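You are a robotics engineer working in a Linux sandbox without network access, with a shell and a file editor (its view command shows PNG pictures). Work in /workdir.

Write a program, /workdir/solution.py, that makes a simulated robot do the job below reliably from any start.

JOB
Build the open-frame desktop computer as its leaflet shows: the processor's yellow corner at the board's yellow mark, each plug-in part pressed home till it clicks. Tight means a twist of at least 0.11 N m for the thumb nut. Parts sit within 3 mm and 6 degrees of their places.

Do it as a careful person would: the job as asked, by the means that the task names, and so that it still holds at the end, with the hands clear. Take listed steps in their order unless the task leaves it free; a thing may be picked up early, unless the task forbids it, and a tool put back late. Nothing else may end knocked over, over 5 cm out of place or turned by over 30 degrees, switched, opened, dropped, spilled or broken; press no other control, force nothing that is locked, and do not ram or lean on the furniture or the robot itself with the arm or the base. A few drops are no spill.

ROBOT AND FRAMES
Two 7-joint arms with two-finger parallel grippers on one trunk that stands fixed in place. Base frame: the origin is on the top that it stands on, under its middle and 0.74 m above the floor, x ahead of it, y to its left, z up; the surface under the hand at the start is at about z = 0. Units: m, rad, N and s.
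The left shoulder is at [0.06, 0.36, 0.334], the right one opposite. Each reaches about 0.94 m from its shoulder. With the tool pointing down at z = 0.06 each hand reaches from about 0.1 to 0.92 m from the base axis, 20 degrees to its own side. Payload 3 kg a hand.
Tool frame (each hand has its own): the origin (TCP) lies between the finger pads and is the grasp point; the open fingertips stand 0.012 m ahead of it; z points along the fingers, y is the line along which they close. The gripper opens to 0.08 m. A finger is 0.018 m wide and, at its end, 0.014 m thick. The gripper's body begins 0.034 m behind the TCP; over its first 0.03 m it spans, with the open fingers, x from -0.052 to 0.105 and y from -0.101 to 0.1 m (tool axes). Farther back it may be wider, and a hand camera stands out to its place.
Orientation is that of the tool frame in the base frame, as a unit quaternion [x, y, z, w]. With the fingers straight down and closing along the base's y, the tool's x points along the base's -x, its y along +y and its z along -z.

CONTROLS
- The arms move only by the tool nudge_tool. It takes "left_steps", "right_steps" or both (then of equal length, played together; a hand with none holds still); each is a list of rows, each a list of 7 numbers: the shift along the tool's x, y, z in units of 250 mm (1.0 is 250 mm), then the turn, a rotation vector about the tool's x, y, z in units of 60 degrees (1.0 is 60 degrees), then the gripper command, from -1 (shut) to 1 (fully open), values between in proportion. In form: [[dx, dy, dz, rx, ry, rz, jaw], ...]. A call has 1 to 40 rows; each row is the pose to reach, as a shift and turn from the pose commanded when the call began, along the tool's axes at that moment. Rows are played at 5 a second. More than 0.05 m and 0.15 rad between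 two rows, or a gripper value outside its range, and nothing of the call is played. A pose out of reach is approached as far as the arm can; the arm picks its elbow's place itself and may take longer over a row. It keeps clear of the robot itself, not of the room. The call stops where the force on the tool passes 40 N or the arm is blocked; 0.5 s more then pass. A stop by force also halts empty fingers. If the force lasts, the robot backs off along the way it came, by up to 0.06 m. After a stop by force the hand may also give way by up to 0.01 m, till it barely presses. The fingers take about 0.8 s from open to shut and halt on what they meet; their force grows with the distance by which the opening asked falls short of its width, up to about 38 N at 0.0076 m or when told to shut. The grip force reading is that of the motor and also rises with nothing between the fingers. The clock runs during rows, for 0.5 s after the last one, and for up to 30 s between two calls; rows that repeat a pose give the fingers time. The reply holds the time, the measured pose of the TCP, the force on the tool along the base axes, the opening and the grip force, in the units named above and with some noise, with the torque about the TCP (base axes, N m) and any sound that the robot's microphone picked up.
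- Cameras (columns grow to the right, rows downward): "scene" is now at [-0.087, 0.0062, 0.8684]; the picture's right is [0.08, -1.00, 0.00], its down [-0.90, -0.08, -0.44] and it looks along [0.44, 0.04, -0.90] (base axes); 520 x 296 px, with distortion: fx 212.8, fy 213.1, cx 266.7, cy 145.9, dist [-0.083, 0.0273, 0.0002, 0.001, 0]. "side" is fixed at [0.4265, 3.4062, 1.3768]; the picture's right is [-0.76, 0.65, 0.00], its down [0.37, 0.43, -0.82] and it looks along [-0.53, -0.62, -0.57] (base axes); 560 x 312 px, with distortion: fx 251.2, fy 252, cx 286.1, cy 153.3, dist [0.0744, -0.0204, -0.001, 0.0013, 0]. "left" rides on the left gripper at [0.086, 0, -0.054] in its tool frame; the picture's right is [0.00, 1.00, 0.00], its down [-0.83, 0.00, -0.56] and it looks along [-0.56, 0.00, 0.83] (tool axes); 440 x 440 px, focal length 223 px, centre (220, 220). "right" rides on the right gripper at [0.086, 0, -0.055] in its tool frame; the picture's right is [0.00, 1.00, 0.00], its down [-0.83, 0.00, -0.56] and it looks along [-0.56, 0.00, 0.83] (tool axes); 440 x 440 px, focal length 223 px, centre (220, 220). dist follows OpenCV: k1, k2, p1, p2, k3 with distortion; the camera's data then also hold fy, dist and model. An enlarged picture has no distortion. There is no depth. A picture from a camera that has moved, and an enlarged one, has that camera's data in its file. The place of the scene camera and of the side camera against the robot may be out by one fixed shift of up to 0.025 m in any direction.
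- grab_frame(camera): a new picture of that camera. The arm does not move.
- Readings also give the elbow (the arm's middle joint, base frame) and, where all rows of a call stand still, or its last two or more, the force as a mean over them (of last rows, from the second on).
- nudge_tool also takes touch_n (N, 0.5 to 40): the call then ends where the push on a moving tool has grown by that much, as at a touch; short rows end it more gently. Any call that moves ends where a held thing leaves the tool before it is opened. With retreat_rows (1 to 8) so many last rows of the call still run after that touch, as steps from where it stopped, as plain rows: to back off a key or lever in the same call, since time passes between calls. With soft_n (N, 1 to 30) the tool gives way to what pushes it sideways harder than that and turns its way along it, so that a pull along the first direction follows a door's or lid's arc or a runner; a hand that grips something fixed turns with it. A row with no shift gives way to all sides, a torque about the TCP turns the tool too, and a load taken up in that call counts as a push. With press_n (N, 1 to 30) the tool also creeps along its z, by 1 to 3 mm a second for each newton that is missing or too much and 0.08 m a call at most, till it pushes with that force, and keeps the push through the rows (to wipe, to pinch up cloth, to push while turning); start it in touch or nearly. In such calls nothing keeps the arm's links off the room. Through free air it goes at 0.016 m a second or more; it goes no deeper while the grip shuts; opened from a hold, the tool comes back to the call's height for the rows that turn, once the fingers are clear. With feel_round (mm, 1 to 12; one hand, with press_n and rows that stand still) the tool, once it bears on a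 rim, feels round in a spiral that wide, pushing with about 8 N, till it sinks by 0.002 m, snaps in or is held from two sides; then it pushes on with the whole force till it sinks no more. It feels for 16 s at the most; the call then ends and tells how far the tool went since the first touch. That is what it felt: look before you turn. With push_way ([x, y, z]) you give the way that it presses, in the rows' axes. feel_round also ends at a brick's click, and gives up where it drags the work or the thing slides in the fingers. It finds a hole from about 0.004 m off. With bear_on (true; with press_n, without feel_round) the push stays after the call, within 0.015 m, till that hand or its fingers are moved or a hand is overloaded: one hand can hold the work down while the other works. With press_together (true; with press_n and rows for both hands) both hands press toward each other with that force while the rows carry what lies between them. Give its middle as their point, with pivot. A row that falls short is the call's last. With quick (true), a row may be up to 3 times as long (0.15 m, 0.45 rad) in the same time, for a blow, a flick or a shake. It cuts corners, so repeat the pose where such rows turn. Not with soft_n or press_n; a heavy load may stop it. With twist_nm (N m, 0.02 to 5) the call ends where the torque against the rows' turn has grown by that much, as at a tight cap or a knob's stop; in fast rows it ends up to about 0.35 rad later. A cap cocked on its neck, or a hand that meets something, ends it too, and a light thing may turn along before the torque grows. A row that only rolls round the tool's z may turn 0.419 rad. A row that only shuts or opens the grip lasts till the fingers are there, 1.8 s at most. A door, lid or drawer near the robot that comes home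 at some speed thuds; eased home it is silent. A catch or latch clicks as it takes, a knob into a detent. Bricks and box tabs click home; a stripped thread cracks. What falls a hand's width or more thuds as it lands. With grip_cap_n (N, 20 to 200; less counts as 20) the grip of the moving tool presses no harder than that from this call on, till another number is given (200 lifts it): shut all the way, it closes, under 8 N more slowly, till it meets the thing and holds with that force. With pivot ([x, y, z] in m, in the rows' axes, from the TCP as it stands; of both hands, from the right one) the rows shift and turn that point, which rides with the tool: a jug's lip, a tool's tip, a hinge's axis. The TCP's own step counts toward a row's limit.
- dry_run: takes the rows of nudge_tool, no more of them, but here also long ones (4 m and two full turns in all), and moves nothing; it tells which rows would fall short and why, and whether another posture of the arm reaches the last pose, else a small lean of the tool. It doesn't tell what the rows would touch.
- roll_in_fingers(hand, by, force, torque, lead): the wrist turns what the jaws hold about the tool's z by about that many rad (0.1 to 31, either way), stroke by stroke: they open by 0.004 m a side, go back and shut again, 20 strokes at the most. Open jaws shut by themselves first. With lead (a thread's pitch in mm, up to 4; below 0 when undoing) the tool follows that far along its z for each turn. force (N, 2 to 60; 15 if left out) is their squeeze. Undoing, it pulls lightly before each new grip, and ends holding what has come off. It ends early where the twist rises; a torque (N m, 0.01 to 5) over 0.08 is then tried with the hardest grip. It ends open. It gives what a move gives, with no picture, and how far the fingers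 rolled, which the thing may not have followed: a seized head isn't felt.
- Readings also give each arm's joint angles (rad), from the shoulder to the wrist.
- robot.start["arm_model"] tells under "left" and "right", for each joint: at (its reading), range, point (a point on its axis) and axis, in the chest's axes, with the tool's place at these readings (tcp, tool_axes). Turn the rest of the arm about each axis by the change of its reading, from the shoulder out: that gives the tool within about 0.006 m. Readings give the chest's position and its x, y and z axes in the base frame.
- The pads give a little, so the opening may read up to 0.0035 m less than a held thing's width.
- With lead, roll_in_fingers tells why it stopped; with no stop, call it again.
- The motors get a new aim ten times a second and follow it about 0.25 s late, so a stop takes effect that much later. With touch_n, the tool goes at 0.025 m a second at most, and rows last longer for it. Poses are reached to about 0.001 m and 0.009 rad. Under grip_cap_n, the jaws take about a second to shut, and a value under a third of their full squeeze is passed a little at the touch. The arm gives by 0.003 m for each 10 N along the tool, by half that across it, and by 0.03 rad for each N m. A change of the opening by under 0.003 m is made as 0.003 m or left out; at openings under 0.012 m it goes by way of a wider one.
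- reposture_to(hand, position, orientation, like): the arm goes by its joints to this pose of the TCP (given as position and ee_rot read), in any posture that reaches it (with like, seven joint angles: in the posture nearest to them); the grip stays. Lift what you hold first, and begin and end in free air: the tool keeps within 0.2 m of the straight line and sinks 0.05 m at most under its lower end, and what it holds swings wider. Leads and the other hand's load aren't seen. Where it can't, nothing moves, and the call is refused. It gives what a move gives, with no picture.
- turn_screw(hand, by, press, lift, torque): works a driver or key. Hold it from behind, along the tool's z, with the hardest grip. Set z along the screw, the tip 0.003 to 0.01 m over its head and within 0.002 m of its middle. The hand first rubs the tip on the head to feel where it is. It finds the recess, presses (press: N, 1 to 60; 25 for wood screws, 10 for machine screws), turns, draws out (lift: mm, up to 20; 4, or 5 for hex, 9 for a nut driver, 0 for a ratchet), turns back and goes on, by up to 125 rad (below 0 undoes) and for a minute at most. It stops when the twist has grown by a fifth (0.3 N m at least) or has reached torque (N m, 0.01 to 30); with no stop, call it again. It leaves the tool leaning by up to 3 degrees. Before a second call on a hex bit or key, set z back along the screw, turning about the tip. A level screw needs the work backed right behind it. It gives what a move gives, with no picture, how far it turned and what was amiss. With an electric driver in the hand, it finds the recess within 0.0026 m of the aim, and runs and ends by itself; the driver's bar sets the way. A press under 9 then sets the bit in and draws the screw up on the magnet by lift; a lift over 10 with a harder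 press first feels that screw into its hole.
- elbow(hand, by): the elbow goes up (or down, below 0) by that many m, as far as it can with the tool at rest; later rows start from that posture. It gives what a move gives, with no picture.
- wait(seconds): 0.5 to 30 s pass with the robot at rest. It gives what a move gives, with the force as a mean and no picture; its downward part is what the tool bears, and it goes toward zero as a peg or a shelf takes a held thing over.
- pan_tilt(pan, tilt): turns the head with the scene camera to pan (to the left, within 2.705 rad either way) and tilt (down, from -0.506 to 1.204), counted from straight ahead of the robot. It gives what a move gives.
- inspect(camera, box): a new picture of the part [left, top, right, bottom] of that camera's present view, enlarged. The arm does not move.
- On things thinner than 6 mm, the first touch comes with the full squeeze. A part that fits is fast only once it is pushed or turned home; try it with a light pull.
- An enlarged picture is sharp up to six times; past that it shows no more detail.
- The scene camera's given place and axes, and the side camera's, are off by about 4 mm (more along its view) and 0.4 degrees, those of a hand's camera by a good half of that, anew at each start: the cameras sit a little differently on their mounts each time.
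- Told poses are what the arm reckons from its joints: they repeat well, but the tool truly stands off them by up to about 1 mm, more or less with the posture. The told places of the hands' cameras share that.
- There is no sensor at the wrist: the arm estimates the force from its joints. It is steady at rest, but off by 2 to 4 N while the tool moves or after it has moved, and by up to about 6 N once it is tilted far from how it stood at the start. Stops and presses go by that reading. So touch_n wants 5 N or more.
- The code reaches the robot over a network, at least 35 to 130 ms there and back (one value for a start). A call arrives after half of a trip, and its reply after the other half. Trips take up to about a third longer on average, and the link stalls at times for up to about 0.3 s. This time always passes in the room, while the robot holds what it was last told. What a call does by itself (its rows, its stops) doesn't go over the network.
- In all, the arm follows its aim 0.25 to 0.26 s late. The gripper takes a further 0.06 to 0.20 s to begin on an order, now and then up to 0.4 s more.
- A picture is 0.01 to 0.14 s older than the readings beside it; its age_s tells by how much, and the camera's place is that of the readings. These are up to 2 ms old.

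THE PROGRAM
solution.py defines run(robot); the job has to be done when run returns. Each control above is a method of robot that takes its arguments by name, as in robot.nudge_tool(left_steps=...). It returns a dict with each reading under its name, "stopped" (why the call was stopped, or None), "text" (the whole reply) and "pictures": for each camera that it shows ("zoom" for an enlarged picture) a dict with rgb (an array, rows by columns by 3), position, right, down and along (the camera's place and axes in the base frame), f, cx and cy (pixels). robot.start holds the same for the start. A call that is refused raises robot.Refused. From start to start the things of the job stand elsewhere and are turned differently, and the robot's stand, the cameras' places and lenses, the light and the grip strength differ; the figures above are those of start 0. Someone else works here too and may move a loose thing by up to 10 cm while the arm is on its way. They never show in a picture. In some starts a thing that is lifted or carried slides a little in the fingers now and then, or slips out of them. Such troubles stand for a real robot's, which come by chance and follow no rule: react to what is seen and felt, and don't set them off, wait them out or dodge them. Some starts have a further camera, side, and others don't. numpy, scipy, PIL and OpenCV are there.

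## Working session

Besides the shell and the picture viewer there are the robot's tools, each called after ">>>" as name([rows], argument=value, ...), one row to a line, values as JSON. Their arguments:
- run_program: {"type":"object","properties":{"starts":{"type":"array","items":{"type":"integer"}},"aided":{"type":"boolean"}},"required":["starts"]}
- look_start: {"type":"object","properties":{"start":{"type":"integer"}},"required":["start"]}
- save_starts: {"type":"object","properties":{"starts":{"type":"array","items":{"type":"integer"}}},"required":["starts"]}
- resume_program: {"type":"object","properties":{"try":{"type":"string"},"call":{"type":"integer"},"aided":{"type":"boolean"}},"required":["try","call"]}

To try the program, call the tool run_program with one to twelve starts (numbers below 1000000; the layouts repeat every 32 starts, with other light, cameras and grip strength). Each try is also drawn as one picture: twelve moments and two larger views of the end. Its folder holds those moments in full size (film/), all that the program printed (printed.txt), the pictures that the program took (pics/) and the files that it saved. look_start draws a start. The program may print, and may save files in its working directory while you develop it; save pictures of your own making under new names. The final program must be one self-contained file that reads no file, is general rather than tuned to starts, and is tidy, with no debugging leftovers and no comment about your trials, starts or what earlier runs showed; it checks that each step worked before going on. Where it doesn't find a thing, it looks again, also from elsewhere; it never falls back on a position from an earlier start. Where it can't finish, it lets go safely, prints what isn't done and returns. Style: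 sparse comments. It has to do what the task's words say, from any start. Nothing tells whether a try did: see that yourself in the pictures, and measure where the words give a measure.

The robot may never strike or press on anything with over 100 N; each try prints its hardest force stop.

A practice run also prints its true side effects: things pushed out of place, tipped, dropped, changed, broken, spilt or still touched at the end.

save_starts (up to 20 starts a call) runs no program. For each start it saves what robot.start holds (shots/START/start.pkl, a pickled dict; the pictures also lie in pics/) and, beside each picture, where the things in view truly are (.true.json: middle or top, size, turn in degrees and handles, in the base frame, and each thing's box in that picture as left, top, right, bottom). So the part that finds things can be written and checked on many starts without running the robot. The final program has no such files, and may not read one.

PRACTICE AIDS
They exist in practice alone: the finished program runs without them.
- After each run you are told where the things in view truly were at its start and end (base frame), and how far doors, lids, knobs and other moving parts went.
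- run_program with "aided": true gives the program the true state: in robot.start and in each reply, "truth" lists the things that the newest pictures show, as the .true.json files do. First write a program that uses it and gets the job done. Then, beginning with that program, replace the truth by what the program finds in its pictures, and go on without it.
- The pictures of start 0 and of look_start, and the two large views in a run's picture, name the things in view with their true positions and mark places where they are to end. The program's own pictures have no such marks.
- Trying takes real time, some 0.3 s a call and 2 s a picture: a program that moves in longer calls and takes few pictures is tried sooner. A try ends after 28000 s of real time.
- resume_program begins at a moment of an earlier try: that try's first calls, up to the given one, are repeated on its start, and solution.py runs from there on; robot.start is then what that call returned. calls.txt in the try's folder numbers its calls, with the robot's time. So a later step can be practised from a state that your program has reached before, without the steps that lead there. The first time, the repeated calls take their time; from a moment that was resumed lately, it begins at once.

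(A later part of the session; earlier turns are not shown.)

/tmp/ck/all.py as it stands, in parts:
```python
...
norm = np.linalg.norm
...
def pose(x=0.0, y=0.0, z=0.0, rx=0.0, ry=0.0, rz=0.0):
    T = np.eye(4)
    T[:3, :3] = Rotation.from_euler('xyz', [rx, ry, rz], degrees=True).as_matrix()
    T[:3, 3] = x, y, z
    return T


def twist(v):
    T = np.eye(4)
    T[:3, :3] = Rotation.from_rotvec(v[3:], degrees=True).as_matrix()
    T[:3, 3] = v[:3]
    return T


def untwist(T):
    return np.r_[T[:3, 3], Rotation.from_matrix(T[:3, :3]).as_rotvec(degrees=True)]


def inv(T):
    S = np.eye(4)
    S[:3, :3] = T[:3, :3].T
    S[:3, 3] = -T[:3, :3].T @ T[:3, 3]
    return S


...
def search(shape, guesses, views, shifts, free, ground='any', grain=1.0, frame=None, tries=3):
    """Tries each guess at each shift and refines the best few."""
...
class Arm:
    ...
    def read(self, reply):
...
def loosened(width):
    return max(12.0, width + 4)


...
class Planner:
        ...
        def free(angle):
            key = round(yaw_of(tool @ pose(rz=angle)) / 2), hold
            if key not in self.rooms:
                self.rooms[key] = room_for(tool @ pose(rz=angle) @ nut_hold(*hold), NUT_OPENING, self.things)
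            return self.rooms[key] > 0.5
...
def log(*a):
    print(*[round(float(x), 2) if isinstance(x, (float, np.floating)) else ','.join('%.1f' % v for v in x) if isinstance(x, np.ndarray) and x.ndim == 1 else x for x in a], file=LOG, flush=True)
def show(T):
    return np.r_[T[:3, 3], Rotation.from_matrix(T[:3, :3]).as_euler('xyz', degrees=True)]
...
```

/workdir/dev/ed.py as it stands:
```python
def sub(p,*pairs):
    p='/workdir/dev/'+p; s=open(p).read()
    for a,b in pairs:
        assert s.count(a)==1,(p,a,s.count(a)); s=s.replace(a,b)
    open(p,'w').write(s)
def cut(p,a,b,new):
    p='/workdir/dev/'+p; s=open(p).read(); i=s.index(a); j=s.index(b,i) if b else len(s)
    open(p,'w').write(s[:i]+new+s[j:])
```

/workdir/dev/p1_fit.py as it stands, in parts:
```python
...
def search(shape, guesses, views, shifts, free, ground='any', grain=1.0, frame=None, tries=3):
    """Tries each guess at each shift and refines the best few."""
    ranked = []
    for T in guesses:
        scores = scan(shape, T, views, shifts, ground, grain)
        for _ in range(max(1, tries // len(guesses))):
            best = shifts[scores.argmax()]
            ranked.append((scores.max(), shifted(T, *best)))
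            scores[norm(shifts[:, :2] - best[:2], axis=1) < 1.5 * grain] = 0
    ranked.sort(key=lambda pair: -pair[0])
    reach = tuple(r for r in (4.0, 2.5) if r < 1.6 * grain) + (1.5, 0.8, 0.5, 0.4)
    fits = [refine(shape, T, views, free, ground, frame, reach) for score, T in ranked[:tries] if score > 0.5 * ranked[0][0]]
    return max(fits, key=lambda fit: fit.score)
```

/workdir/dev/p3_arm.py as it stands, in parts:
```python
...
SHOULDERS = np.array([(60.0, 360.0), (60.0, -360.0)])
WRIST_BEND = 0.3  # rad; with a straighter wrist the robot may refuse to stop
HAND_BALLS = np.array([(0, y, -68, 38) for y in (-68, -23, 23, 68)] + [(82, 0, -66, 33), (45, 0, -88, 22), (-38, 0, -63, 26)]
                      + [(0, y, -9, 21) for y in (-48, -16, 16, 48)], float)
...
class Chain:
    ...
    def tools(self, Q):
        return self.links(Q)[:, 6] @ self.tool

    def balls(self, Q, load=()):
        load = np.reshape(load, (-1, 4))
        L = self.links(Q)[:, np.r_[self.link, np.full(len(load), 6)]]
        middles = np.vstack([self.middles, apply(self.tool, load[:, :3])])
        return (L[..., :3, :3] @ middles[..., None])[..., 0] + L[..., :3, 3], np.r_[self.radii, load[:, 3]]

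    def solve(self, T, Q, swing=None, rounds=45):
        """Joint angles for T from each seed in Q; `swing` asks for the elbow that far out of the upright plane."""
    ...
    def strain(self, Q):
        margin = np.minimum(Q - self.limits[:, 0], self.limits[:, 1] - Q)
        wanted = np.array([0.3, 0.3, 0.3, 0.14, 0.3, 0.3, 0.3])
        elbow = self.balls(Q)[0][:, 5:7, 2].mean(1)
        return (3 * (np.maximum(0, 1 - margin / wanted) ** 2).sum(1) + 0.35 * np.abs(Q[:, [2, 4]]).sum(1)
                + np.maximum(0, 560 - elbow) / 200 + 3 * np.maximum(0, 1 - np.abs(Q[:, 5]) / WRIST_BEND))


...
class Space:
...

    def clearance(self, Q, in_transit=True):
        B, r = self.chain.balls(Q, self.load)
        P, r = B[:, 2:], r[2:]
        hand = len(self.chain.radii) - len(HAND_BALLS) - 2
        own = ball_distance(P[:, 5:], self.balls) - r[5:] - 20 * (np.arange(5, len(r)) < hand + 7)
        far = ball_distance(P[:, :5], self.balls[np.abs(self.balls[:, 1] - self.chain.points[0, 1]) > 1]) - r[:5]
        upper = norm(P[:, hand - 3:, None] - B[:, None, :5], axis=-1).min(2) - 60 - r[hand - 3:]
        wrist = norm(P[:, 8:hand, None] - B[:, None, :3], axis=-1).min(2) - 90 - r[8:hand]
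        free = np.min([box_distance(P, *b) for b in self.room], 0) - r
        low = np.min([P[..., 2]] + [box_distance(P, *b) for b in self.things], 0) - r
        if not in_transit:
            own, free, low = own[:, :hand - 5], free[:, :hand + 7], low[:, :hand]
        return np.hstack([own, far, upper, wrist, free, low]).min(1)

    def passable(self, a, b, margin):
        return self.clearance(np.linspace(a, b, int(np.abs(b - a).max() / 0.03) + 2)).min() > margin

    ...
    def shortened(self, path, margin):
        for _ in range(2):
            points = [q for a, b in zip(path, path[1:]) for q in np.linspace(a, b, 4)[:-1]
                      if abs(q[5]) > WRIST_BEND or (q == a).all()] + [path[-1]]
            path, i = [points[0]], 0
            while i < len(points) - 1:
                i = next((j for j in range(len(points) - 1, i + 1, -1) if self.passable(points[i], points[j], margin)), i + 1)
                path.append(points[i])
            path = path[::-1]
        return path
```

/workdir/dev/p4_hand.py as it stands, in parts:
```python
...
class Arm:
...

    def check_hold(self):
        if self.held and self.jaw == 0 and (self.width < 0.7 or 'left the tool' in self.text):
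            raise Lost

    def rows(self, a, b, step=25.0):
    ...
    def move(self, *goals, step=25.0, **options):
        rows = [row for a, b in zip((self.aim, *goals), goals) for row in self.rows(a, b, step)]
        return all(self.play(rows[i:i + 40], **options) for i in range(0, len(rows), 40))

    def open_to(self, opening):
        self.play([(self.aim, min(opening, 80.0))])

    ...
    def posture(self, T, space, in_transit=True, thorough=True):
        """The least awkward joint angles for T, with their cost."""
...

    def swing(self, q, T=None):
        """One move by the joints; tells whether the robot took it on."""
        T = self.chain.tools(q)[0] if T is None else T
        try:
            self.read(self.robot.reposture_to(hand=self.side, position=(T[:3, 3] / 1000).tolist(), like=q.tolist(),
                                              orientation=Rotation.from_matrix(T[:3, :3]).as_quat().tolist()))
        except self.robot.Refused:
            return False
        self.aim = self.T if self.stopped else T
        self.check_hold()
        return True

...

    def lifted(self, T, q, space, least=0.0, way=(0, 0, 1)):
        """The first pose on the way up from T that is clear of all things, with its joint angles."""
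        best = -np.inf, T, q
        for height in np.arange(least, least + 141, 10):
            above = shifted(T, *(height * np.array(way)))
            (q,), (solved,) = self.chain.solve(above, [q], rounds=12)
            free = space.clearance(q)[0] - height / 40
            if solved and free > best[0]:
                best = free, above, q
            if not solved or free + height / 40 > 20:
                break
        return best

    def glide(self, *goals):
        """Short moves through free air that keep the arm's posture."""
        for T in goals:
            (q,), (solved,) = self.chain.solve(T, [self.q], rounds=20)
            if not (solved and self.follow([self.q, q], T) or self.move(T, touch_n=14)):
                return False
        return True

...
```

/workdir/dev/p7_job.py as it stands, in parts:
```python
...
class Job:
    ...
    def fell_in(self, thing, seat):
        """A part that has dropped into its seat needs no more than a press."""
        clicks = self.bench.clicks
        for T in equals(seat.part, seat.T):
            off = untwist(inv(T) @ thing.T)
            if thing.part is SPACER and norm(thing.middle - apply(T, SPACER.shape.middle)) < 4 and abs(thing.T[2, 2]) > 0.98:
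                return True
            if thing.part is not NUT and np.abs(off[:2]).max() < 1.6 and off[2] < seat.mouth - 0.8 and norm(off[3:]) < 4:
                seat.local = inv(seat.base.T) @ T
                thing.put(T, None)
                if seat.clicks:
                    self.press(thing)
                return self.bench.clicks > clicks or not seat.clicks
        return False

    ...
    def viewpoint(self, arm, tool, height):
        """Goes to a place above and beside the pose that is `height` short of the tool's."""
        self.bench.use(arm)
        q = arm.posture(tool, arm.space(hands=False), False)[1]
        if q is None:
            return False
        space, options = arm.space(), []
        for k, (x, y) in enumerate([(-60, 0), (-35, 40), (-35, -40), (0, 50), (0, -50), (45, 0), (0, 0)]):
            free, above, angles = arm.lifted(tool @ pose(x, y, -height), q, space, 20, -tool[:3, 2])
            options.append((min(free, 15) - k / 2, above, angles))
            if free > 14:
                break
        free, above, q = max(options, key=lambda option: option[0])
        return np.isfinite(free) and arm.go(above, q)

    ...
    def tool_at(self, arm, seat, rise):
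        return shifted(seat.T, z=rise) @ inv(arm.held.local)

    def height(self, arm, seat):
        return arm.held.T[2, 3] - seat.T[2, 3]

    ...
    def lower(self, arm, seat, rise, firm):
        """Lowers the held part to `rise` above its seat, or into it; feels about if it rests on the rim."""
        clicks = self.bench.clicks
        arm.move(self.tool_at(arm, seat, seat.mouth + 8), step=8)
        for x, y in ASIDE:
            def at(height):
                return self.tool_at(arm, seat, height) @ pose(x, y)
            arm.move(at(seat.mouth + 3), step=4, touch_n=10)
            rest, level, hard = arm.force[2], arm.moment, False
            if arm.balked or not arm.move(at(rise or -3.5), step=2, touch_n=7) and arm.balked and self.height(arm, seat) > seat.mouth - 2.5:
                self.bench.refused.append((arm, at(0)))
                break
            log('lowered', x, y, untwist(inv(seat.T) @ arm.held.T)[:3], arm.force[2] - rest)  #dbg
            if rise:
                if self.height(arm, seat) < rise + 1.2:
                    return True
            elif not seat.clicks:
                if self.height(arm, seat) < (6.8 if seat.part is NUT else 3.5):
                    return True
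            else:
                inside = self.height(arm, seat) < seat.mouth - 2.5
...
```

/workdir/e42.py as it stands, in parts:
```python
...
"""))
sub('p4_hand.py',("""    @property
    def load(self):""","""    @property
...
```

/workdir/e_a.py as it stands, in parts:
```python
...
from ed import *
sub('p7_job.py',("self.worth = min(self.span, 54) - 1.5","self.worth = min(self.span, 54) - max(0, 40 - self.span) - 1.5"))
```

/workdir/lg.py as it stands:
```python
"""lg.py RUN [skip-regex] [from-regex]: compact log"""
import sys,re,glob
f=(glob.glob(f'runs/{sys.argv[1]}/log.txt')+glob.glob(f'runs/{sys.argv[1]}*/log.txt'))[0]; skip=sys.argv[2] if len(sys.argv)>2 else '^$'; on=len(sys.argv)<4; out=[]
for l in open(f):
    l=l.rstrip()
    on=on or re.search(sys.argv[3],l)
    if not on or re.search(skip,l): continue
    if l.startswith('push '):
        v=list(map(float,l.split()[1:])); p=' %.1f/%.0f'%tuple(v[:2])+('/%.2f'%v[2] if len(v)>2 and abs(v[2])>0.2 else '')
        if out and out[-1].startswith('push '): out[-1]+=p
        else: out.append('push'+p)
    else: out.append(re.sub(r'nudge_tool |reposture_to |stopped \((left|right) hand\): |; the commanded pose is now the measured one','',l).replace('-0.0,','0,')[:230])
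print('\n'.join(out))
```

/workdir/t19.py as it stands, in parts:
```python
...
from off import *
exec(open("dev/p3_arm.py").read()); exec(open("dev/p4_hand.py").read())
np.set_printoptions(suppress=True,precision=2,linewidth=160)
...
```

```bash
cd /workdir && cat > t51.py <<'E'
import re,glob,sys,numpy as np
for d in sorted(glob.glob('runs/03[4-8]_*')):
    try: txt=open(d+'/full.txt').read()
    except: continue
    calls=re.split(r'\n(?=#\d+ )',txt); out=[]; last={'left':80,'right':80}
    info=[]
    for c in calls:
        n=int(re.match(r'#(\d+)',c).group(1)); head=c.split('\n')[0]
        side='left' if ("'left" in head) else 'right' if ("'right" in head) else None
        m=side and re.search(side+r'_joint angles: \[(.*?)\]',c); p=side and re.search(side+r'_position: \[(.*?)\]',c); w=side and re.search(side+r'_grip_width: ([\d.-]+)',c)
        bad=[k for k in('REFUSED','was blocked','passed its limit','leant','out of reach') if k in c]
        info.append((n,side,m and np.array(eval(m.group(1))),p and np.array(eval(p.group(1)))*1000,w and float(w.group(1))*1000,bad,head))
    for i,(n,side,q,p,w,bad,head) in enumerate(info):
        if q is not None and 'nudge' in head and re.search(r'-1\.0\], 1\)',head) and abs(q[4])>1.2 and q[5]<.8 and p[2]<120 and w>1:
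            near=[f'{m-n}:{b[0][:7]}' for m,s,_,_,_,b,_ in info[max(0,i-14):i+12] if b]
            dist=np.hypot(p[0]-60,abs(p[1])-360)
            print(d[5:],n,side,p.round(),'d %.0f'%dist,q[[2,3,4,5]].round(1),near)
E
python3 t51.py
```

```text
034_start33 200 left [341. 315.  15.] d 285 [-1.   2.8  1.7  0.5] ['-7:REFUSED']
034_start33 580 left [241. 301.  15.] d 190 [ 0.   2.8 -2.5  0. ] ['6:REFUSED']
035_start39 499 left [67. 94. 21.] d 266 [ 0.6  2.7 -2.5  0. ] []
036_start1 146 left [340. 315.  16.] d 284 [-1.   2.8  1.7  0.5] ['-8:REFUSED']
036_start1 764 left [241. 301.  16.] d 191 [-0.1  2.9  2.4  0. ] ['4:REFUSED', '6:REFUSED', '7:out of ', '8:REFUSED', '9:REFUSED', '11:REFUSED']
036_start10 197 left [309. 472.  16.] d 273 [-0.5  2.8  1.6  0.2] ['-8:REFUSED']
036_start10 1853 right [ 342. -309.   32.] d 287 [-1.   2.8  1.5  0.4] []
036_start12 121 right [ 40. 235.  19.] d 126 [ 0.8  2.  -2.3  0.3] []
036_start12 324 left [300. 461.  16.] d 261 [-0.8  2.9  1.7  0.3] []
036_start12 412 left [109. 177.  15.] d 189 [ 0.1  2.8 -2.5  0. ] ['-13:REFUSED', '6:REFUSED', '8:REFUSED', '9:REFUSED']
036_start12 1444 left [279. 373.  14.] d 220 [-0.   2.8  2.3  0. ] []
036_start12 1604 left [354. 372.  14.] d 294 [2.5 2.8 1.6 0.3] []
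036_start12 1821 right [ 282. -358.   42.] d 222 [-0.7  2.9 -1.9 -0.2] ['-7:REFUSED', '6:REFUSED', '9:REFUSED', '10:REFUSED', '11:REFUSED']
036_start12 2542 right [ 327. -472.   17.] d 289 [-0.3  2.8  1.5  0.1] ['4:REFUSED', '8:REFUSED', '10:REFUSED']
036_start13 144 left [ 29. 126.  16.] d 236 [-0.1  2.8 -2.1 -0. ] ['8:REFUSED', '9:REFUSED', '10:out of ']
036_start13 922 right [ 238. -461.   19.] d 205 [ 0.1  2.8  2.5 -0. ] []
036_start14 234 left [245. 474.  16.] d 217 [ 0.   2.8 -2.3  0. ] ['-7:REFUSED', '5:REFUSED', '7:REFUSED']
036_start3 113 left [258. 399.  14.] d 201 [ 0.1  2.8 -2.4  0. ] ['-13:REFUSED', '-7:REFUSED', '5:REFUSED', '6:REFUSED', '7:out of ', '8:REFUSED', '10:REFUSED']
036_start3 148 left [217. 120.  27.] d 287 [2.4 2.8 1.5 0.2] []
036_start3 369 left [ 58. 117.  15.] d 243 [-0.2  2.8 -2.1 -0.1] []
036_start3 514 right [ 74. 230.  16.] d 131 [ 0.8  2.1 -2.1  0.6] []
036_start3 563 left [320. 420.  15.] d 267 [-0.4  2.8  1.6  0.1] ['-8:REFUSED', '11:REFUSED']
036_start3 689 left [218. 121.  56.] d 286 [-1.3  2.9  1.6  0.6] ['-12:passed ', '-9:passed ', '-6:passed ', '-3:passed ', '9:out of ']
036_start3 731 left [219. 121.  56.] d 287 [-1.3  2.9  1.6  0.6] ['-12:passed ', '-9:passed ', '-6:passed ', '-3:passed ', '4:passed ']
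036_start3 769 left [318. 421.  13.] d 265 [-0.6  2.8  1.7  0.2] ['-8:REFUSED']
036_start3 799 left [257. 132.  46.] d 302 [-1.1  2.8  1.5  0.5] []
036_start3 805 left [257. 132.  47.] d 302 [-1.2  2.8  1.5  0.5] []
036_start3 809 left [257. 132.  47.] d 302 [-1.2  2.8  1.5  0.5] []
036_start3 813 left [257. 132.  47.] d 302 [-1.1  2.8  1.5  0.5] []
036_start3 817 left [258. 132.  47.] d 302 [-1.2  2.8  1.5  0.5] []
036_start3 821 left [258. 132.  46.] d 302 [-1.1  2.8  1.5  0.5] []
036_start3 825 left [258. 132.  46.] d 302 [-1.1  2.8  1.5  0.5] []
036_start3 829 left [258. 132.  47.] d 302 [-1.1  2.8  1.5  0.5] []
036_start3 833 left [258. 132.  46.] d 302 [-1.1  2.8  1.4  0.5] []
036_start3 871 left [258. 132.  46.] d 302 [-1.2  2.8  1.5  0.5] []
036_start3 875 left [258. 132.  46.] d 302 [-1.2  2.8  1.5  0.5] []
036_start3 879 left [258. 132.  46.] d 302 [-1.2  2.8  1.5  0.5] []
036_start3 883 left [258. 132.  46.] d 302 [-1.2  2.8  1.5  0.5] []
036_start3 887 left [258. 132.  47.] d 302 [-1.1  2.8  1.5  0.5] []
036_start3 891 left [258. 132.  46.] d 302 [-1.2  2.8  1.5  0.5] []
036_start3 895 left [258. 132.  46.] d 302 [-1.2  2.8  1.5  0.5] []
036_start3 899 left [258. 132.  46.] d 302 [-1.2  2.8  1.5  0.5] []
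036_start3 903 left [258. 132.  46.] d 302 [-1.1  2.8  1.5  0.5] []
036_start3 907 left [258. 132.  46.] d 302 [-1.2  2.8  1.5  0.5] []
036_start3 911 left [258. 132.  46.] d 302 [-1.2  2.8  1.5  0.5] []
036_start3 915 left [258. 132.  46.] d 302 [-1.1  2.8  1.5  0.5] []
036_start3 919 left [258. 131.  46.] d 302 [-1.1  2.8  1.5  0.5] []
036_start3 923 left [258. 132.  46.] d 302 [-1.1  2.8  1.5  0.5] []
036_start3 927 left [258. 132.  46.] d 302 [-1.1  2.8  1.5  0.5] []
036_start3 931 left [258. 132.  46.] d 302 [-1.1  2.8  1.4  0.5] []
036_start3 935 left [258. 132.  46.] d 302 [-1.1  2.8  1.5  0.5] []
036_start3 939 left [258. 132.  46.] d 302 [-1.1  2.8  1.4  0.5] []
036_start3 943 left [258. 132.  46.] d 302 [-1.1  2.8  1.5  0.5] []
036_start3 947 left [258. 132.  46.] d 302 [-1.1  2.8  1.4  0.5] []
036_start3 951 left [257. 132.  46.] d 302 [-1.1  2.8  1.4  0.5] []
036_start3 955 left [258. 132.  46.] d 302 [-1.1  2.8  1.5  0.5] []
036_start3 959 left [258. 132.  46.] d 302 [-1.1  2.8  1.5  0.5] []
036_start3 963 left [258. 132.  46.] d 302 [-1.1  2.8  1.5  0.5] []
036_start3 967 left [258. 132.  46.] d 302 [-1.1  2.8  1.5  0.5] []
036_start3 971 left [258. 132.  46.] d 302 [-1.1  2.8  1.5  0.5] []
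036_start3 975 left [258. 132.  47.] d 302 [-1.1  2.8  1.4  0.5] []
036_start9 204 left [214. 286.  14.] d 171 [-0.1  2.9  2.5  0.1] ['6:REFUSED', '8:REFUSED', '10:REFUSED', '11:REFUSED']
037_start14 951 left [391. 462.  15.] d 346 [-0.7  2.7  1.4  0.3] []
038_start1 147 left [340. 314.  16.] d 284 [-1.   2.8  1.7  0.6] ['5:REFUSED', '6:REFUSED', '8:REFUSED', '9:REFUSED', '11:REFUSED']
038_start11 203 left [151.  83.  16.] d 292 [ 0.4  2.8 -1.5  0.2] ['-8:REFUSED', '2:REFUSED', '3:REFUSED']
038_start11 850 right [ 302. -138.   47.] d 328 [-1.   2.8  1.3  0.4] []
038_start11 894 right [ 302. -138.   45.] d 328 [-0.9  2.8  1.2  0.3] []
038_start11 899 right [ 302. -138.   45.] d 328 [-0.9  2.8  1.2  0.3] []
038_start11 904 right [ 302. -138.   45.] d 328 [-0.9  2.8  1.2  0.3] []
038_start11 909 right [ 302. -138.   45.] d 328 [-0.9  2.8  1.2  0.3] []
038_start11 914 right [ 302. -138.   45.] d 328 [-0.9  2.8  1.2  0.3] []
038_start11 919 right [ 302. -138.   45.] d 328 [-0.9  2.8  1.2  0.3] []
038_start11 924 right [ 302. -138.   45.] d 328 [-0.9  2.8  1.2  0.3] []
038_start11 929 right [ 301. -138.   45.] d 328 [-0.9  2.8  1.2  0.3] []
038_start11 934 right [ 301. -138.   45.] d 328 [-0.9  2.8  1.2  0.3] []
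038_start11 939 right [ 302. -137.   45.] d 328 [-0.9  2.8  1.2  0.3] []
038_start11 944 right [ 301. -138.   45.] d 328 [-0.9  2.8  1.2  0.3] []
038_start11 949 right [ 302. -137.   45.] d 329 [-0.9  2.8  1.2  0.3] []
038_start11 954 right [ 301. -137.   45.] d 328 [-0.9  2.8  1.2  0.3] []
038_start11 965 right [ 301. -138.   46.] d 328 [-0.9  2.8  1.2  0.3] []
038_start11 970 right [ 301. -137.   46.] d 328 [-0.9  2.8  1.2  0.3] []
038_start11 975 right [ 301. -137.   46.] d 328 [-0.9  2.8  1.2  0.3] []
038_start11 980 right [ 301. -137.   46.] d 328 [-0.9  2.8  1.2  0.3] []
038_start11 985 right [ 301. -137.   46.] d 328 [-0.9  2.8  1.2  0.3] []
038_start11 1241 right [ 386. -416.   43.] d 331 [-0.9  2.8  1.3  0.4] []
038_start11 1817 right [ 390. -536.   14.] d 374 [-0.7  2.6  1.3  0.4] []
038_start13 106 left [377. 374.  16.] d 317 [-0.7  2.7  1.5  0.3] []
038_start13 182 left [ 29. 126.  18.] d 236 [ 0.4  2.8 -2.6  0.1] []
038_start13 238 right [242. -83.  30.] d 331 [ 0.7  2.8 -1.3  0.3] []
038_start13 256 left [357. 422.  16.] d 304 [-0.7  2.8  1.5  0.3] []
038_start13 709 left [453. 320.  15.] d 395 [-0.7  2.6  1.2  0.4] []
038_start13 861 left [418. 345.  14.] d 358 [ 0.7  2.7 -1.3  0.3] []
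038_start13 1063 right [ 196. -493.   20.] d 191 [-0.   2.9  2.4  0. ] []
038_start13 1172 right [ 340. -442.   42.] d 292 [-1.   2.9  1.4  0.3] []
038_start13 1216 right [ 392. -436.   31.] d 341 [-0.7  2.7  1.2  0.2] []
038_start6 896 right [ 300. -119.   47.] d 340 [-1.   2.8  1.2  0.4] []
038_start6 1261 right [ 374. -388.   43.] d 315 [-1.   2.8  1.3  0.3] []
038_start7 334 left [341. 274.  26.] d 294 [-0.5  2.8  1.6  0.3] []
038_start7 369 left [153.  -1.  15.] d 371 [ 0.8  2.6 -1.3  0.4] []
038_start7 862 left [386. 375.  15.] d 327 [-0.7  2.7  1.4  0.3] []
038_start7 1246 right [ 336. -464.   43.] d 294 [-1.2  2.8  1.5  0.5] []
038_start7 1288 right [ 382. -465.   31.] d 339 [-0.9  2.7  1.4  0.4] []
038_start7 1665 right [ 357. -583.   16.] d 371 [-0.8  2.6  1.4  0.4] ['5:REFUSED']
038_start8 504 left [328. 427.  15.] d 276 [-0.7  2.8  1.7  0.3] []
038_start8 526 left [224.  27.  27.] d 371 [ 0.9  2.6 -1.3  0.4] []
038_start8 1936 left [ 14. 190.  17.] d 176 [-0.1  2.9  2.5  0.1] ['2:REFUSED', '3:REFUSED', '4:REFUSED', '5:out of ', '8:REFUSED', '9:REFUSED', '10:REFUSED']
038_start9 368 right [199. -95.  29.] d 299 [ 0.3  2.8 -1.2  0.1] ['-13:REFUSED', '-11:REFUSED']
```

```bash
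cd /workdir && python3 lg.py 038_start13 'option|^found|rivals' 'checkpoint 9 ' | cut -c1-200 | head -75; sed -n 1,60p dev/off.py | head -80; sed -n 230,308p dev/p1_fit.py
```

```text
== checkpoint 9 call 1147 t 2090.8 real 1628
plan boot stick 2.19 left grip 0.0,0.0,32.0,180.0,0.0,90.0 depth 22 open 34.0 350.0,-375.5,41.0,-180.0,0,-179.2 None
locate boot stick 0.24 0.59 354.1,-366.8,7.5,0,-0.1,95.0 moved 4.0,8.7,-1.6,0.1,-0.1,4.2
locate boot stick 0.28 0.52 350.1,-365.5,7.5,0.0,-0.2,88.1 moved 0.1,10.0,-1.5,0.2,0,-2.7
find base 0.76 314.1,-357.1,0.1,0,0,-88.6
plan boot stick 2.43 right grip 0.0,0.0,32.0,180.0,0.0,90.0 depth 22 open 34.0 341.2,-441.5,41.1,-180.0,0,-178.6 None
locate boot stick 0.64 0.6 341.1,-441.7,7.5,0.1,-0.1,91.9 moved -0.1,-0.3,-1.5,0.1,0.0,0.5
locate boot stick 0.52 0.6 340.5,-441.9,10.7,0.1,0.1,88.6 moved -0.5,-0.1,3.2,-0.2,0,-3.3
room 6.0
width 17.5 for 18.0 N 38.8 0.1,0.0,0.3
regard boot stick 0.43 0.3,-0.1,0.3,-0.0 0.45 -0.3,-0.1,0.6,-0.0
base 0.4 0.0,0.0,-1.1 317.8,-9.3,28.4,-91.1
regard boot stick 0.49 -0.6,0,0.1,-0.0 0.54 -0.7,0.0,0.3,-0.1
base 0.37 0,0.4,0.7 317.8,-8.8,29.1,-91.2
regard boot stick 0.58 0.0,0,0.2,-0.0 0.6 -0.1,0,0.3,0.0
rise 0.0 depth 21.5
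#1192 {'touch_n': 7} z 72.5 F -1.0,-1.5,3.9 Mz 0.14 w 17.5 stopped in row 5 (right hand): TOUCH (on line)
lowered 0 0 -0.2,-0.3,8.6 3.3
push 72.5/3 72.0/5 71.6/9 70.3/9 69.8/12 69.1/14 69.1/14
#1198 {} z 65.8 F -1.9,-2.0,9.3 Mz 0.1 w 17.5 heard: snap
push 65.8/9
pushed -0.3,-0.2,1.9
== checkpoint 8 call 1202 t 2164.3 real 1681
plan wireless card 2.36 right grip 0.0,-1.2,22.0,180.0,0.0,0.0 depth 22 open 20.0 388.0,-440.3,31.0,180.0,0,-88.6 None
locate wireless card 0.57 0.4 393.8,-438.7,10.6,0,0,-95.3 moved 4.6,1.8,1.6,0,0.0,-6.7
locate wireless card 0.51 0.46 393.8,-436.1,9.0,0.1,0,-95.5 moved 0,2.6,-1.6,0,-0.2,-0.1
room 4.92
width 3.5 for 4.0 N 39.5 -0.1,0.5,0.1
regard wireless card 0.41 -0.1,0.0,0,-0.0 0.43 0.1,0.0,-1.7,0.0
base 0.43 0.7,-0.7,1.0 318.5,-9.5,30.1,-91.2
regard wireless card 0.4 0.1,0.0,0.0,-0.0 0.41 0,0.0,-0.6,0.0
base 0.38 -0.1,-0.1,-0.3 318.2,-9.3,29.8,-91.3
regard wireless card 0.49 -0.9,0.0,-0.2,-0.0 0.52 0.0,0.0,-1.6,0.0
rise 0.0 depth 22.0
#1235 {'touch_n': 7} z 51.5 F 0.7,-1.7,1.9 Mz -0.03 w 3.5 stopped in row 6 (right hand): TOUCH (on line)
lowered 0 0 -0.8,-0.1,-1.5 1.0
push 51.5/1 51.6/6 51.5/8 51.3/10 51.2/15 51.2/15 51.1/18 51.1/20 51.1/25
pushed -1.3,0.3,-1.9
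push 72.0/0 70.7/-0 69.6/-1 67.9/-1 66.5/-1 65.5/0 65.0/2 64.7/5 62.5/4 62.0/8 61.7/11 61.4/12 61.0/15 60.7/17 58.9/15 58.0/18 57.6/20 57.1/23 56.0/24 55.5/25
pressed -20.12 0
push 71.7/1 71.0/1 69.6/0 67.9/-0 66.4/-0 64.8/-1 63.4/-0 61.8/-1 60.7/-1 59.8/1 59.0/2 58.0/5 57.6/8 57.1/8 56.1/12 56.0/12 55.5/14 54.6/15 53.4/17 52.9/20
pressed -23.12 0
plan wireless card 1.93 left grip 0.0,-1.2,22.0,180.0,0.0,180.0 depth 22 open 20.0 390.9,25.0,53.2,-180.0,0.1,88.7 None
locate wireless card 0.32 0.48 395.0,30.9,31.1,0,-0.1,-91.0 moved 2.9,5.9,-0.1,0,0,0.3
locate wireless card 0.32 0.48 395.0,30.9,31.1,0,-0.1,-91.0 moved 2.9,5.9,-0.1,0,0,0.3
LOST wireless card 392.1,24.9,31.2,0,-0.1,-91.3
leads wireless card 7.4,187.7,-156.2,22.4,83.3 2.1,334.2,-6.1,48.8,107.3 0.0,110.1,-260.1,16.0,0.0 0.0,510.1,243.9,16.0,0.0 0.0,554.7,43.9,36.0,54.7 -0.5,315.1,-96.1,24.1,85.0
leads wireless card 8.2,183.7,-174.6,17.0,90.2 4.5,173.1,-368.9,8.7,66.4 1.6,212.2,305.8,28.9,77.4 0.0,148.1,411.9,16.0,0.0 0.0,555.6,45.6,41.9,95.9 0.0,132.1,-466.1,16.0,0.0
leads wireless card 6.3,617.5,481.4,2.0,90.0 0.0,552.5,-124.4,30.6,90.3 0.0,688.4,-188.4,8.0,98.8 0.0,588.3,59.8,120.2,97.1 0.0,692.2,191.2,2.4,82.1 -0.1,294.9,70.0,76.1,169.4
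leads wireless card 12.0,334.4,-3.0,43.5,105.1 8.5,628.3,-347.8,7.1,81.1 7.5,152.8,-451.5,6.9,103.7 5.7,627.3,-554.4,5.9,79.9 0.0,553.1,-126.0,27.6,90.7 0.0,587.9,144.1,100.5,173.4
leads wireless card 11.1,192.2,-179.5,22.5,90.1 2.6,325.9,-12.5,40.9,107.7 0.7,116.8,418.6,17.8,152.1 0.0,554.4,-122.4,32.4,170.9 0.0,694.0,177.1,12.9,116.3 0.0,553.5,161.8,37.2,90.3
TROUBLE the wireless card was not found
leads wireless card 7.3,184.8,-159.7,19.2,90.8 2.3,336.5,-3.8,51.6,115.3 0.0,110.1,-260.1,16.0,0.0 0.0,553.8,46.3,39.5,48.0 -0.4,315.5,-96.2,23.6,93.9 -0.5,355.1,62.4,52.3,85.7
leads wireless card 3.5,185.9,-398.8,7.9,103.7 2.4,235.9,331.7,21.9,102.6 2.2,238.4,332.3,22.5,107.3 0.0,150.1,411.9,16.0,0.0 0.0,555.1,48.4,42.2,90.1 0.0,116.1,-466.1,16.0,0.0
leads wireless card 10.3,329.4,-6.8,39.9,88.1 8.1,652.5,-362.1,4.4,90.4 5.2,647.8,-577.2,6.6,92.5 4.7,149.3,-415.3,4.5,98.5 4.0,-87.5,328.8,112.5,84.8 0.0,552.9,-125.7,28.3,81.1
leads wireless card 11.1,193.4,-182.5,24.2,98.8 6.6,593.7,465.9,4.7,92.7 1.2,366.4,70.9,77.4,164.7 0.0,552.9,-124.4,29.7,74.9 0.0,695.0,-197.5,5.2,83.8 0.0,-53.9,-302.1,67.5,0.0
leads wireless card 12.1,333.5,-1.6,42.9,99.9 8.5,152.6,-489.2,2.0,90.0 8.1,653.6,-476.2,6.1,72.8 6.5,160.7,488.5,11.8,125.9 3.7,-60.2,296.8,75.8,170.3 0.0,552.2,-127.2,30.7,98.6
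#1820 REFUSED it found no way there; nothing moved
TROUBLE the wireless card was not found
leads wireless card 6.8,187.5,-159.3,20.6,88.2 1.8,344.2,-2.9,53.7,47.9 0.0,110.1,-262.1,16.0,0.0 0.0,508.1,243.9,16.0,0.0 0.0,549.4,46.9,38.8,70.6 -0.4,324.2,-96.3,23.1,89.6
leads wireless card 6.5,120.1,-437.0,12.8,150.2 5.9,183.3,323.0,7.5,91.3 2.4,213.2,291.2,40.9,157.6 1.3,99.1,-267.3,5.5,99.4 0.0,140.1,417.9,16.0,0.0 0.0,554.2,46.5,42.1,91.4
leads wireless card 6.5,614.5,482.9,4.3,92.4 0.5,284.4,70.1,77.1,139.1 0.0,553.4,-124.5,26.4,86.2 0.0,686.0,-187.9,8.8,105.2 0.0,589.0,61.5,120.1,110.2 0.0,690.1,190.7,5.5,63.7
leads wireless card 11.0,337.3,-3.9,42.7,102.4 8.4,629.1,-347.4,4.2,79.3 7.3,149.1,-446.3,5.8,100.9 5.6,627.1,-552.9,6.8,79.4 0.0,552.5,-125.4,28.3,90.3 0.0,553.3,160.0,32.3,68.9
leads wireless card 11.1,190.4,-180.3,22.2,94.4 2.2,319.6,-12.6,37.1,111.9 1.0,117.0,412.0,16.9,163.7 0.0,554.6,-119.4,31.6,167.0 0.0,683.6,179.4,10.1,120.5 0.0,554.6,43.5,36.1,82.7
TROUBLE the wireless card was not found
STOPPED the wireless card was not found Traceback (most recent call last):
  File "solution.py", line 2640, in run
    job.build()
    ~~~~~~~~~^^
  File "solution.py", line 1926, in build
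    self.fill(self.seats[0])
    ~~~~~~~~~^^^^^^^^^^^^^^^
  File "solution.py", line 1936, in fill
    self.recover()
    ~~~~~~~~~~~~^^
import json,glob,os,sys,numpy as np,cv2
from scipy.spatial.transform import Rotation as Rot
def load(f):
    j=json.load(open(f[:-4]+'.json')); j['rgb']=cv2.imread(f)[:,:,::-1].copy(); j['file']=f
    for k in('position','right','down','along'): j[k]=np.array(j[k])
    return j
def camRT(c):
    M=np.c_[c['right'],c['down'],c['along']]; U,_,V=np.linalg.svd(M); return U@V,c['position']
def session(d):
    f=sorted(glob.glob(d+'/pics/*_zoom.png')); tags=[l.split()[1:4] for l in open(d+'/printed.txt') if l.startswith('VIEW')]
    S={}
    for a,t in zip(f,tags): 
        c=load(a); c['tag']=t; S.setdefault(t[0],[]).append(c)
    return S
def sheet(ims,out,cols,scale=1):
    ims=[cv2.resize(i,None,fx=scale,fy=scale,interpolation=cv2.INTER_CUBIC if scale>1 else cv2.INTER_AREA) if scale!=1 else i for i in ims]
    h=max(i.shape[0] for i in ims);w=max(i.shape[1] for i in ims);r=(len(ims)+cols-1)//cols
    M=np.zeros((r*h,cols*w,3),np.uint8)
    for k,i in enumerate(ims): M[k//cols*h:k//cols*h+i.shape[0],k%cols*w:k%cols*w+i.shape[1]]=i if i.ndim==3 else i[...,None]
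    cv2.imwrite(out,M[:,:,::-1])
def gam(im,g=.6):
    x=im/255.; x=x/max(np.percentile(x,99.5),.2); return (np.clip(x,0,1)**g*255).astype(np.uint8)
for _f in ('p0_base','p1_fit','p2_parts','p2_find','p2_stray','p3_arm','p4_hand','p5_bench','dbg'):
    if os.path.exists(f'/workdir/dev/{_f}.py'): exec(open(f'/workdir/dev/{_f}.py').read())
np.set_printoptions(suppress=True,precision=3,linewidth=170)
def camT(c):
    T=np.eye(4); T[:3,:3],p=camRT(c); T[:3,3]=p*1000; return T
def ortho(view,T,x0,x1,y0,y1,res=.15,gridmm=10,g=.6):
    xs=np.arange(x0,x1,res); ys=np.arange(y1,y0,-res); X,Y=np.meshgrid(xs,ys)
    uv=view.project(apply(T,np.stack([X,Y,0*X],-1))).astype(np.float32)
    im=cv2.remap(gam(view.rgb,g),uv,None,cv2.INTER_CUBIC)
    if gridmm:
        ov=im.copy()
        for x in np.arange(np.ceil(x0/gridmm)*gridmm,x1,gridmm):
            u=int(round((x-x0)/res)); cv2.line(ov,(u,0),(u,im.shape[0]),(0,255,255),1); cv2.putText(im,'%d'%x,(u+2,12),0,.4,(255,255,0),1)
        for y in np.arange(np.ceil(y0/gridmm)*gridmm,y1,gridmm):
            v=int(round((y1-y)/res)); cv2.line(ov,(0,v),(im.shape[1],v),(0,255,255),1); cv2.putText(im,'%d'%y,(2,v-2),0,.4,(255,255,0),1)
        im=cv2.addWeighted(im,.75,ov,.25,0)
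    return im
def bind(shape):
    """per sample: solid, vertex a, vertex b, t"""
    out=[]
    for s in shape.samples:
        so=shape.solids[int(s[14])]; best=None
        for a,b,n1,n2 in so.edges:
            if np.allclose(n1,s[6:9]) and np.allclose(n2,s[9:12]):
                t=(s[:3]-a)@(b-a)/((b-a)@(b-a))
                if -1e-6<=t<=1+1e-6 and norm(a+t*(b-a)-s[:3])<1e-5: best=(a,b,t);break
        a,b,t=best
        out.append((int(s[14]),norm(so.points-a,axis=1).argmin(),norm(so.points-b,axis=1).argmin(),t))
    return out
def bundle(build,par,pics,T,C=None,sigC=(1e-4,)*6,sigT=(3,3,3,1,1,2),sigD=(.4,.4,.4,.08,.08,.08),ground='table',reach=(1.5,1.5,1,1,.7,.7,.5,.5,.4,.4),sigP=2.,fixed=(),D=None,step=1.5,others=None):
    """T: part pose; C: camera correction; D: per-view deviation"""
    C=np.eye(4) if C is None else C; par=dict(par); names=[k for k in par if k not in fixed]; par0=dict(par)
    views=[View(c,c['T'] if 'T' in c else camT(c),c.get('others',())) for c in pics]; told=[v.T for v in views]
    D=np.zeros((len(pics),6)) if D is None else D.copy(); totC=np.zeros(6); totT=np.zeros(6); n=len(names)
    for span in reach:
        sh=Shape(build(par),step)
        off=np.cumsum([0]+[len(s.points) for s in sh.solids])
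        ia=np.zeros(len(sh.samples),int); ib=ia.copy(); tt=np.zeros(len(ia))

def peaks(outline, reach, stride):
    r = outline.profile(reach + 1, stride)
    left, mid, right = r[:, :-2], r[:, 1:-1], r[:, 2:]
    k = np.arange(-reach, reach + 1)
    value = np.where((mid >= left) & (mid > right), mid / (mid + 0.25) * np.exp(-(k / reach) ** 2), 0)
    i, j = np.arange(len(r)), value.argmax(1)
    a, b, c = left[i, j], mid[i, j], right[i, j]
    return (k[j] + 0.5 * (c - a) / np.maximum(2 * b - a - c, 1e-6)) * stride, soft(b) * (value[i, j] > 0)


class Fit:
    def __init__(self, T, score, count):
        self.T, self.score = T, score * count / (count + 4)


def refine(shape, T, views, free, ground='any', frame=None, reach=(1.5, 0.8, 0.5, 0.4)):
    """Least-squares fit of the edges. `free`: how far the pose may be off along the six axes of `frame`."""
    free = np.maximum(np.r_[free, HALO], 1e-4)
    local = pose(*shape.middle) if frame is None else inv(T) @ frame
    total, score, count = np.zeros(7), 0.0, 0.0
    for span in reach:
        outlines = [o for o in (Outline(shape, T, v, ground) for v in views) if len(o.uv) > 3]
        if not outlines:
            return Fit(T, 0.0, 0.0)
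        axes, rows = T @ local, []
        for o in outlines:
            pixels = max(2.0, span * np.median(o.scale))
            stride = max(1.0, round(pixels / 6))
            offset, found = peaks(o, int(np.ceil(pixels / stride)), stride)
            trust = np.full(len(o.uv), min(1.0, 100 / o.weight.sum()) / (0.4 * max(1.0, span * np.median(o.scale))) ** 2)
            rows.append(np.c_[o.slopes(T, axes), o.outward, offset, found, o.weight, trust, np.full(len(o.uv), pixels)])
        rows = np.vstack(rows)
        J, (offset, found, weight, trust, pixels) = rows[:, :7], rows[:, 7:].T
        step = np.zeros(7)
        for width in (1.0, 0.6, 0.4, 0.3, 0.3):
            w = trust * weight * found / (1 + ((offset - J @ step) / (width * pixels)) ** 2) ** 2
            step = np.linalg.solve(J.T * w @ J + np.diag(free ** -2.0), J.T * w @ offset - total / free ** 2)
        T, total[:6] = rigid(axes @ twist(step[:6]) @ inv(local)), total[:6] + step[:6]
        good = found * np.exp(-((offset - J @ step) / (0.6 * pixels)) ** 2)
        score, count = (weight * good).sum() / weight.sum(), weight.sum()
    return Fit(T, score, count)


def scan(shape, T, views, shifts, ground='any', grain=1.0, most=300):
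    """Scores the shape at pose T moved by each of `shifts`; `grain` is their spacing."""
    total, count = np.zeros(len(shifts)), 8.0
    for view in views:
        o = Outline(shape, T, view, ground, most)
        if len(o.uv) < 4:
            continue
        stride = max(1.0, round(0.6 * grain * np.median(o.scale)))
        uv = view.project(apply(T, o.points)[:, None] + shifts)
        a, b = (view.sample(uv + k * stride * o.across[:, None], round(0.7 * stride, 1)) for k in (-1, 1))
        total += o.weight @ (soft(0.6 * o.strength(b - a)) * view.inside(uv))
        count += o.weight.sum()
    return total / count


def off_colour(shape, T, views):
    """How far the hues on the shape's faces are from their paints."""
    errors = []
    for view in views:
        corners = view.project(apply(T, shape.points))
        uv = np.random.default_rng(0).uniform(corners.min(0), corners.max(0), (2500, 2))
        uv = uv[view.inside(uv)]
        _, paint, _, which = view.cast(uv, [(shape, T)] + view.others)
        for p in np.unique(paint[(which == 0) & KNOWN[paint]]):
            seen = uv[(which == 0) & (paint == p)]
            if len(seen) > 10:
                errors.append(norm(np.median(view.sample(seen), 0)[1:] - TONES[p, 1:]))
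    return np.mean(errors or [1.0])


def grid(spans, grain):
    return np.array(list(itertools.product(*(np.arange(-round(s / grain), round(s / grain) + 1) * grain
                                             for s in spans))))
```

```bash
cd /workdir && cat dev/ed.py && mkdir -p bak && cp -r dev bak/dev_c12 && cat > e100.py <<'E'
import sys; sys.path.insert(0,'dev')
from ed import *
sub('dev/p1_fit.py',("for score, T in ranked[:tries] if score > 0.5 * ranked[0][0]]","for score, T in ranked[:tries]\n            if score >= ranked[0][0] - abs(ranked[0][0]) / 2]"))
sub('dev/p3_arm.py',
("WRIST_BEND = 0.3  # rad; with a straighter wrist the robot may refuse to stop\n",""),
("""                + np.maximum(0, 560 - elbow) / 200 + 3 * np.maximum(0, 1 - np.abs(Q[:, 5]) / WRIST_BEND))
""","""                + np.maximum(0, 560 - elbow) / 200 + 2 * flipped)

    def line(self, q, T, splits=4):
        \"\"\"Joint angles that take the tool from q straight to T, if there are such.\"\"\"
        (end,), (solved,) = self.solve(T, [q], rounds=20)
        start, middle = self.tools([q, (q + end) / 2])
        half = start @ twist(untwist(inv(start) @ T) / 2)
        if solved and near(middle, half, 4, 3):
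            return [end]
        first = splits and self.line(q, half, splits - 1)
        second = first and self.line(first[-1], T, splits - 1)
        return first + second if second else None
"""),
("""        elbow = self.balls(Q)[0][:, 5:7, 2].mean(1)
""","""        elbow = self.balls(Q)[0][:, 5:7, 2].mean(1)
        flipped = np.clip(np.abs(Q[:, 4]) - 0.6, 0, 1.2) * np.clip(1.5 - Q[:, 5] / 0.6, 0, 2)
"""),
("""    def clearance(self, Q, in_transit=True):
""","""    def clearances(self, Q, in_transit=True):
        \"\"\"How far the arm keeps off the robot, the room and the things.\"\"\"
"""),
)
cut('dev/p3_arm.py',"        return np.hstack([own, far, upper, wrist, free, low]).min(1)\n","        return path\n",'''        return np.c_[np.hstack([own, far, upper, wrist]).min(1), free.min(1), low.min(1)]

    def clearance(self, Q, in_transit=True):
        return self.clearances(Q, in_transit).min(1)

    def path(self, a, b, attempt=0):
        """A way from a to b that comes close to anything only near an end that lies as close."""
        ends, rng = np.array([a, b]), np.random.default_rng(attempt)
        slack = self.clearances(ends) - 2

        def clear_part(start, end):
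            line = np.linspace(start, end, int(np.abs(end - start).max() / 0.03) + 2)
            margin = (slack + (24 - 11 * attempt) * norm(line[:, None] - ends, axis=-1)[..., None]).min(1)
            clear = (self.clearances(line) > np.minimum(margin, 18)).all(1)
            return line[:np.argmin(np.r_[clear, False])], clear.all()

        if clear_part(a, b)[1]:
            return [a, b]
        trees = [[(a, None)], [(b, None)]]
        for k in range(900):
            middle = a + rng.uniform() * (b - a)
            aim = np.clip(middle + rng.normal(size=7) * min(1.2, 0.15 + k / 150), *(self.chain.limits.T + [[0.1], [-0.1]]))
            tips = []
            for tree in (trees if k % 2 else trees[::-1]):
                node = min(tree, key=lambda n: norm(n[0] - aim))
                line, whole = clear_part(node[0], aim)
                if not whole and len(line) < 6:
                    break
                aim = aim if whole else line[-3]
                tree.append((aim, node))
                tips.append(tree[-1])
            if len(tips) == 2 and whole:
                halves = [[], []]
                for half, node in zip(halves, tips if k % 2 else tips[::-1]):
                    while node:
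                        half.append(node[0])
                        node = node[1]
                return shortened(halves[0][::-1] + halves[1][1:], lambda start, end: clear_part(start, end)[1])
        return None


def shortened(path, passable):
    for _ in range(2):
        points = [q for a, b in zip(path, path[1:]) for q in np.linspace(a, b, 4)[:-1]] + [path[-1]]
        path, i = [points[0]], 0
        while i < len(points) - 1:
            i = next((j for j in range(len(points) - 1, i + 1, -1) if passable(points[i], points[j])), i + 1)
            path.append(points[i])
        path = path[::-1]
    return path
@@''')
E
sed -n 1,20p dev/ed.py
```

```text
def sub(p,*pairs):
    p='/workdir/dev/'+p; s=open(p).read()
    for a,b in pairs:
        assert s.count(a)==1,(p,a,s.count(a)); s=s.replace(a,b)
    open(p,'w').write(s)
def cut(p,a,b,new):
    p='/workdir/dev/'+p; s=open(p).read(); i=s.index(a); j=s.index(b,i) if b else len(s)
    open(p,'w').write(s[:i]+new+s[j:])
def sub(p,*pairs):
    p='/workdir/dev/'+p; s=open(p).read()
    for a,b in pairs:
        assert s.count(a)==1,(p,a,s.count(a)); s=s.replace(a,b)
    open(p,'w').write(s)
def cut(p,a,b,new):
    p='/workdir/dev/'+p; s=open(p).read(); i=s.index(a); j=s.index(b,i) if b else len(s)
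    open(p,'w').write(s[:i]+new+s[j:])
```

```bash
cd /workdir && sed -i "s#'dev/p#'p#g; s#\"        return path\\\\n\",'''#None,'''#; s#^@@''')#\n\n''')#" e100.py && cat >> e100.py <<'E'
cut('p4_hand.py',"    def swing(self, q, T=None):","    def lifted(",'''    def swing(self, q, T=None, splits=3):
        """One move by the joints, in shorter steps if the robot won't take it at once; tells whether it got there."""
        goal, self.stopped = self.chain.tools(q)[0] if T is None else T, None
        try:
            self.read(self.robot.reposture_to(hand=self.side, position=(goal[:3, 3] / 1000).tolist(), like=q.tolist(),
                                              orientation=Rotation.from_matrix(goal[:3, :3]).as_quat().tolist()))
        except self.robot.Refused:
            if splits and np.abs(q - self.q).max() > 0.15 and self.swing((self.q + q) / 2, None, splits - 1):
                return self.swing(q, T, splits - 1)
            needed = self.held or T is not None
            return needed and not self.stopped and near(goal, self.T, 80, 30) and self.move(goal, touch_n=14)
        self.aim = self.T if self.stopped else goal
        self.check_hold()
        return not self.stopped

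    def follow(self, path, T):
        stops = [q for a, b in zip(path, path[1:]) for q in np.linspace(a, b, int(np.abs(b - a)[:6].max() / 1.2) + 2)[1:]]
        return all(self.swing(q) or not self.stopped for q in stops[:-1]) and self.swing(stops[-1], T)

''')
sub('p4_hand.py',("""            (q,), (solved,) = self.chain.solve(T, [self.q], rounds=20)
            if not (solved and self.follow([self.q, q], T) or self.move(T, touch_n=14)):
""","""            path = self.chain.line(self.q, T)
            if not (path and self.follow([self.q, *path], T)):
                log('glide failed', self.side, show(T), path is None)  #dbg
"""),
('"""Short moves through free air that keep the arm\'s posture."""','"""Short straight moves through free air that keep the arm\'s posture."""'),
("""        if self.held and self.jaw == 0 and (self.width < 0.7 or 'left the tool' in self.text):
            raise Lost
""","""        if self.held and self.jaw == 0 and (self.width < least or 'left the tool' in self.text):
            if self.width > 0.7:
                self.open_to(loosened(self.width))
            raise Lost
"""),
("    def check_hold(self):\n","    def check_hold(self, least=0.7):\n        \"\"\"The fingers let go of whatever else they have shut on, once the part has left them.\"\"\"\n"),
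)
sub('p7_job.py',
("""            free, above, angles = arm.lifted(tool @ pose(x, y, -height), q, space, 20, -tool[:3, 2])
            options.append((min(free, 15) - k / 2, above, angles))
""","""            free, above, angles = arm.lifted(tool @ pose(x, y, -height), q, space, 20, -tool[:3, 2])
            if not arm.chain.line(angles, tool @ pose(z=(inv(tool) @ above)[2, 3])):
                free = -np.inf
            options.append((min(free, 15) - k / 2, above, angles))
"""),
("""        clicks = self.bench.clicks
        arm.move(self.tool_at(arm, seat, seat.mouth + 8), step=8)
""","""        clicks, width = self.bench.clicks, arm.width
        arm.move(self.tool_at(arm, seat, seat.mouth + 8), step=8)
"""),
("""            if arm.balked or not arm.move(at(rise or -3.5), step=2, touch_n=7) and arm.balked and self.height(arm, seat) > seat.mouth - 2.5:
                self.bench.refused.append((arm, at(0)))
                break
""","""            if not arm.balked:
                arm.move(at(rise or -3.5), step=2, touch_n=7)
            arm.check_hold(width - 2)
            if arm.balked and self.height(arm, seat) > seat.mouth - 2.5:
                self.bench.refused.append((arm, at(0)))
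                break
"""),
)
E
python3 e100.py && sed -n '/^class Space/,$p' dev/p3_arm.py | tail -30
```

```text
            tips = []
            for tree in (trees if k % 2 else trees[::-1]):
                node = min(tree, key=lambda n: norm(n[0] - aim))
                line, whole = clear_part(node[0], aim)
                if not whole and len(line) < 6:
                    break
                aim = aim if whole else line[-3]
                tree.append((aim, node))
                tips.append(tree[-1])
            if len(tips) == 2 and whole:
                halves = [[], []]
                for half, node in zip(halves, tips if k % 2 else tips[::-1]):
                    while node:
                        half.append(node[0])
                        node = node[1]
                return shortened(halves[0][::-1] + halves[1][1:], lambda start, end: clear_part(start, end)[1])
        return None


def shortened(path, passable):
    for _ in range(2):
        points = [q for a, b in zip(path, path[1:]) for q in np.linspace(a, b, 4)[:-1]] + [path[-1]]
        path, i = [points[0]], 0
        while i < len(points) - 1:
            i = next((j for j in range(len(points) - 1, i + 1, -1) if passable(points[i], points[j])), i + 1)
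            path.append(points[i])
        path = path[::-1]
    return path
```

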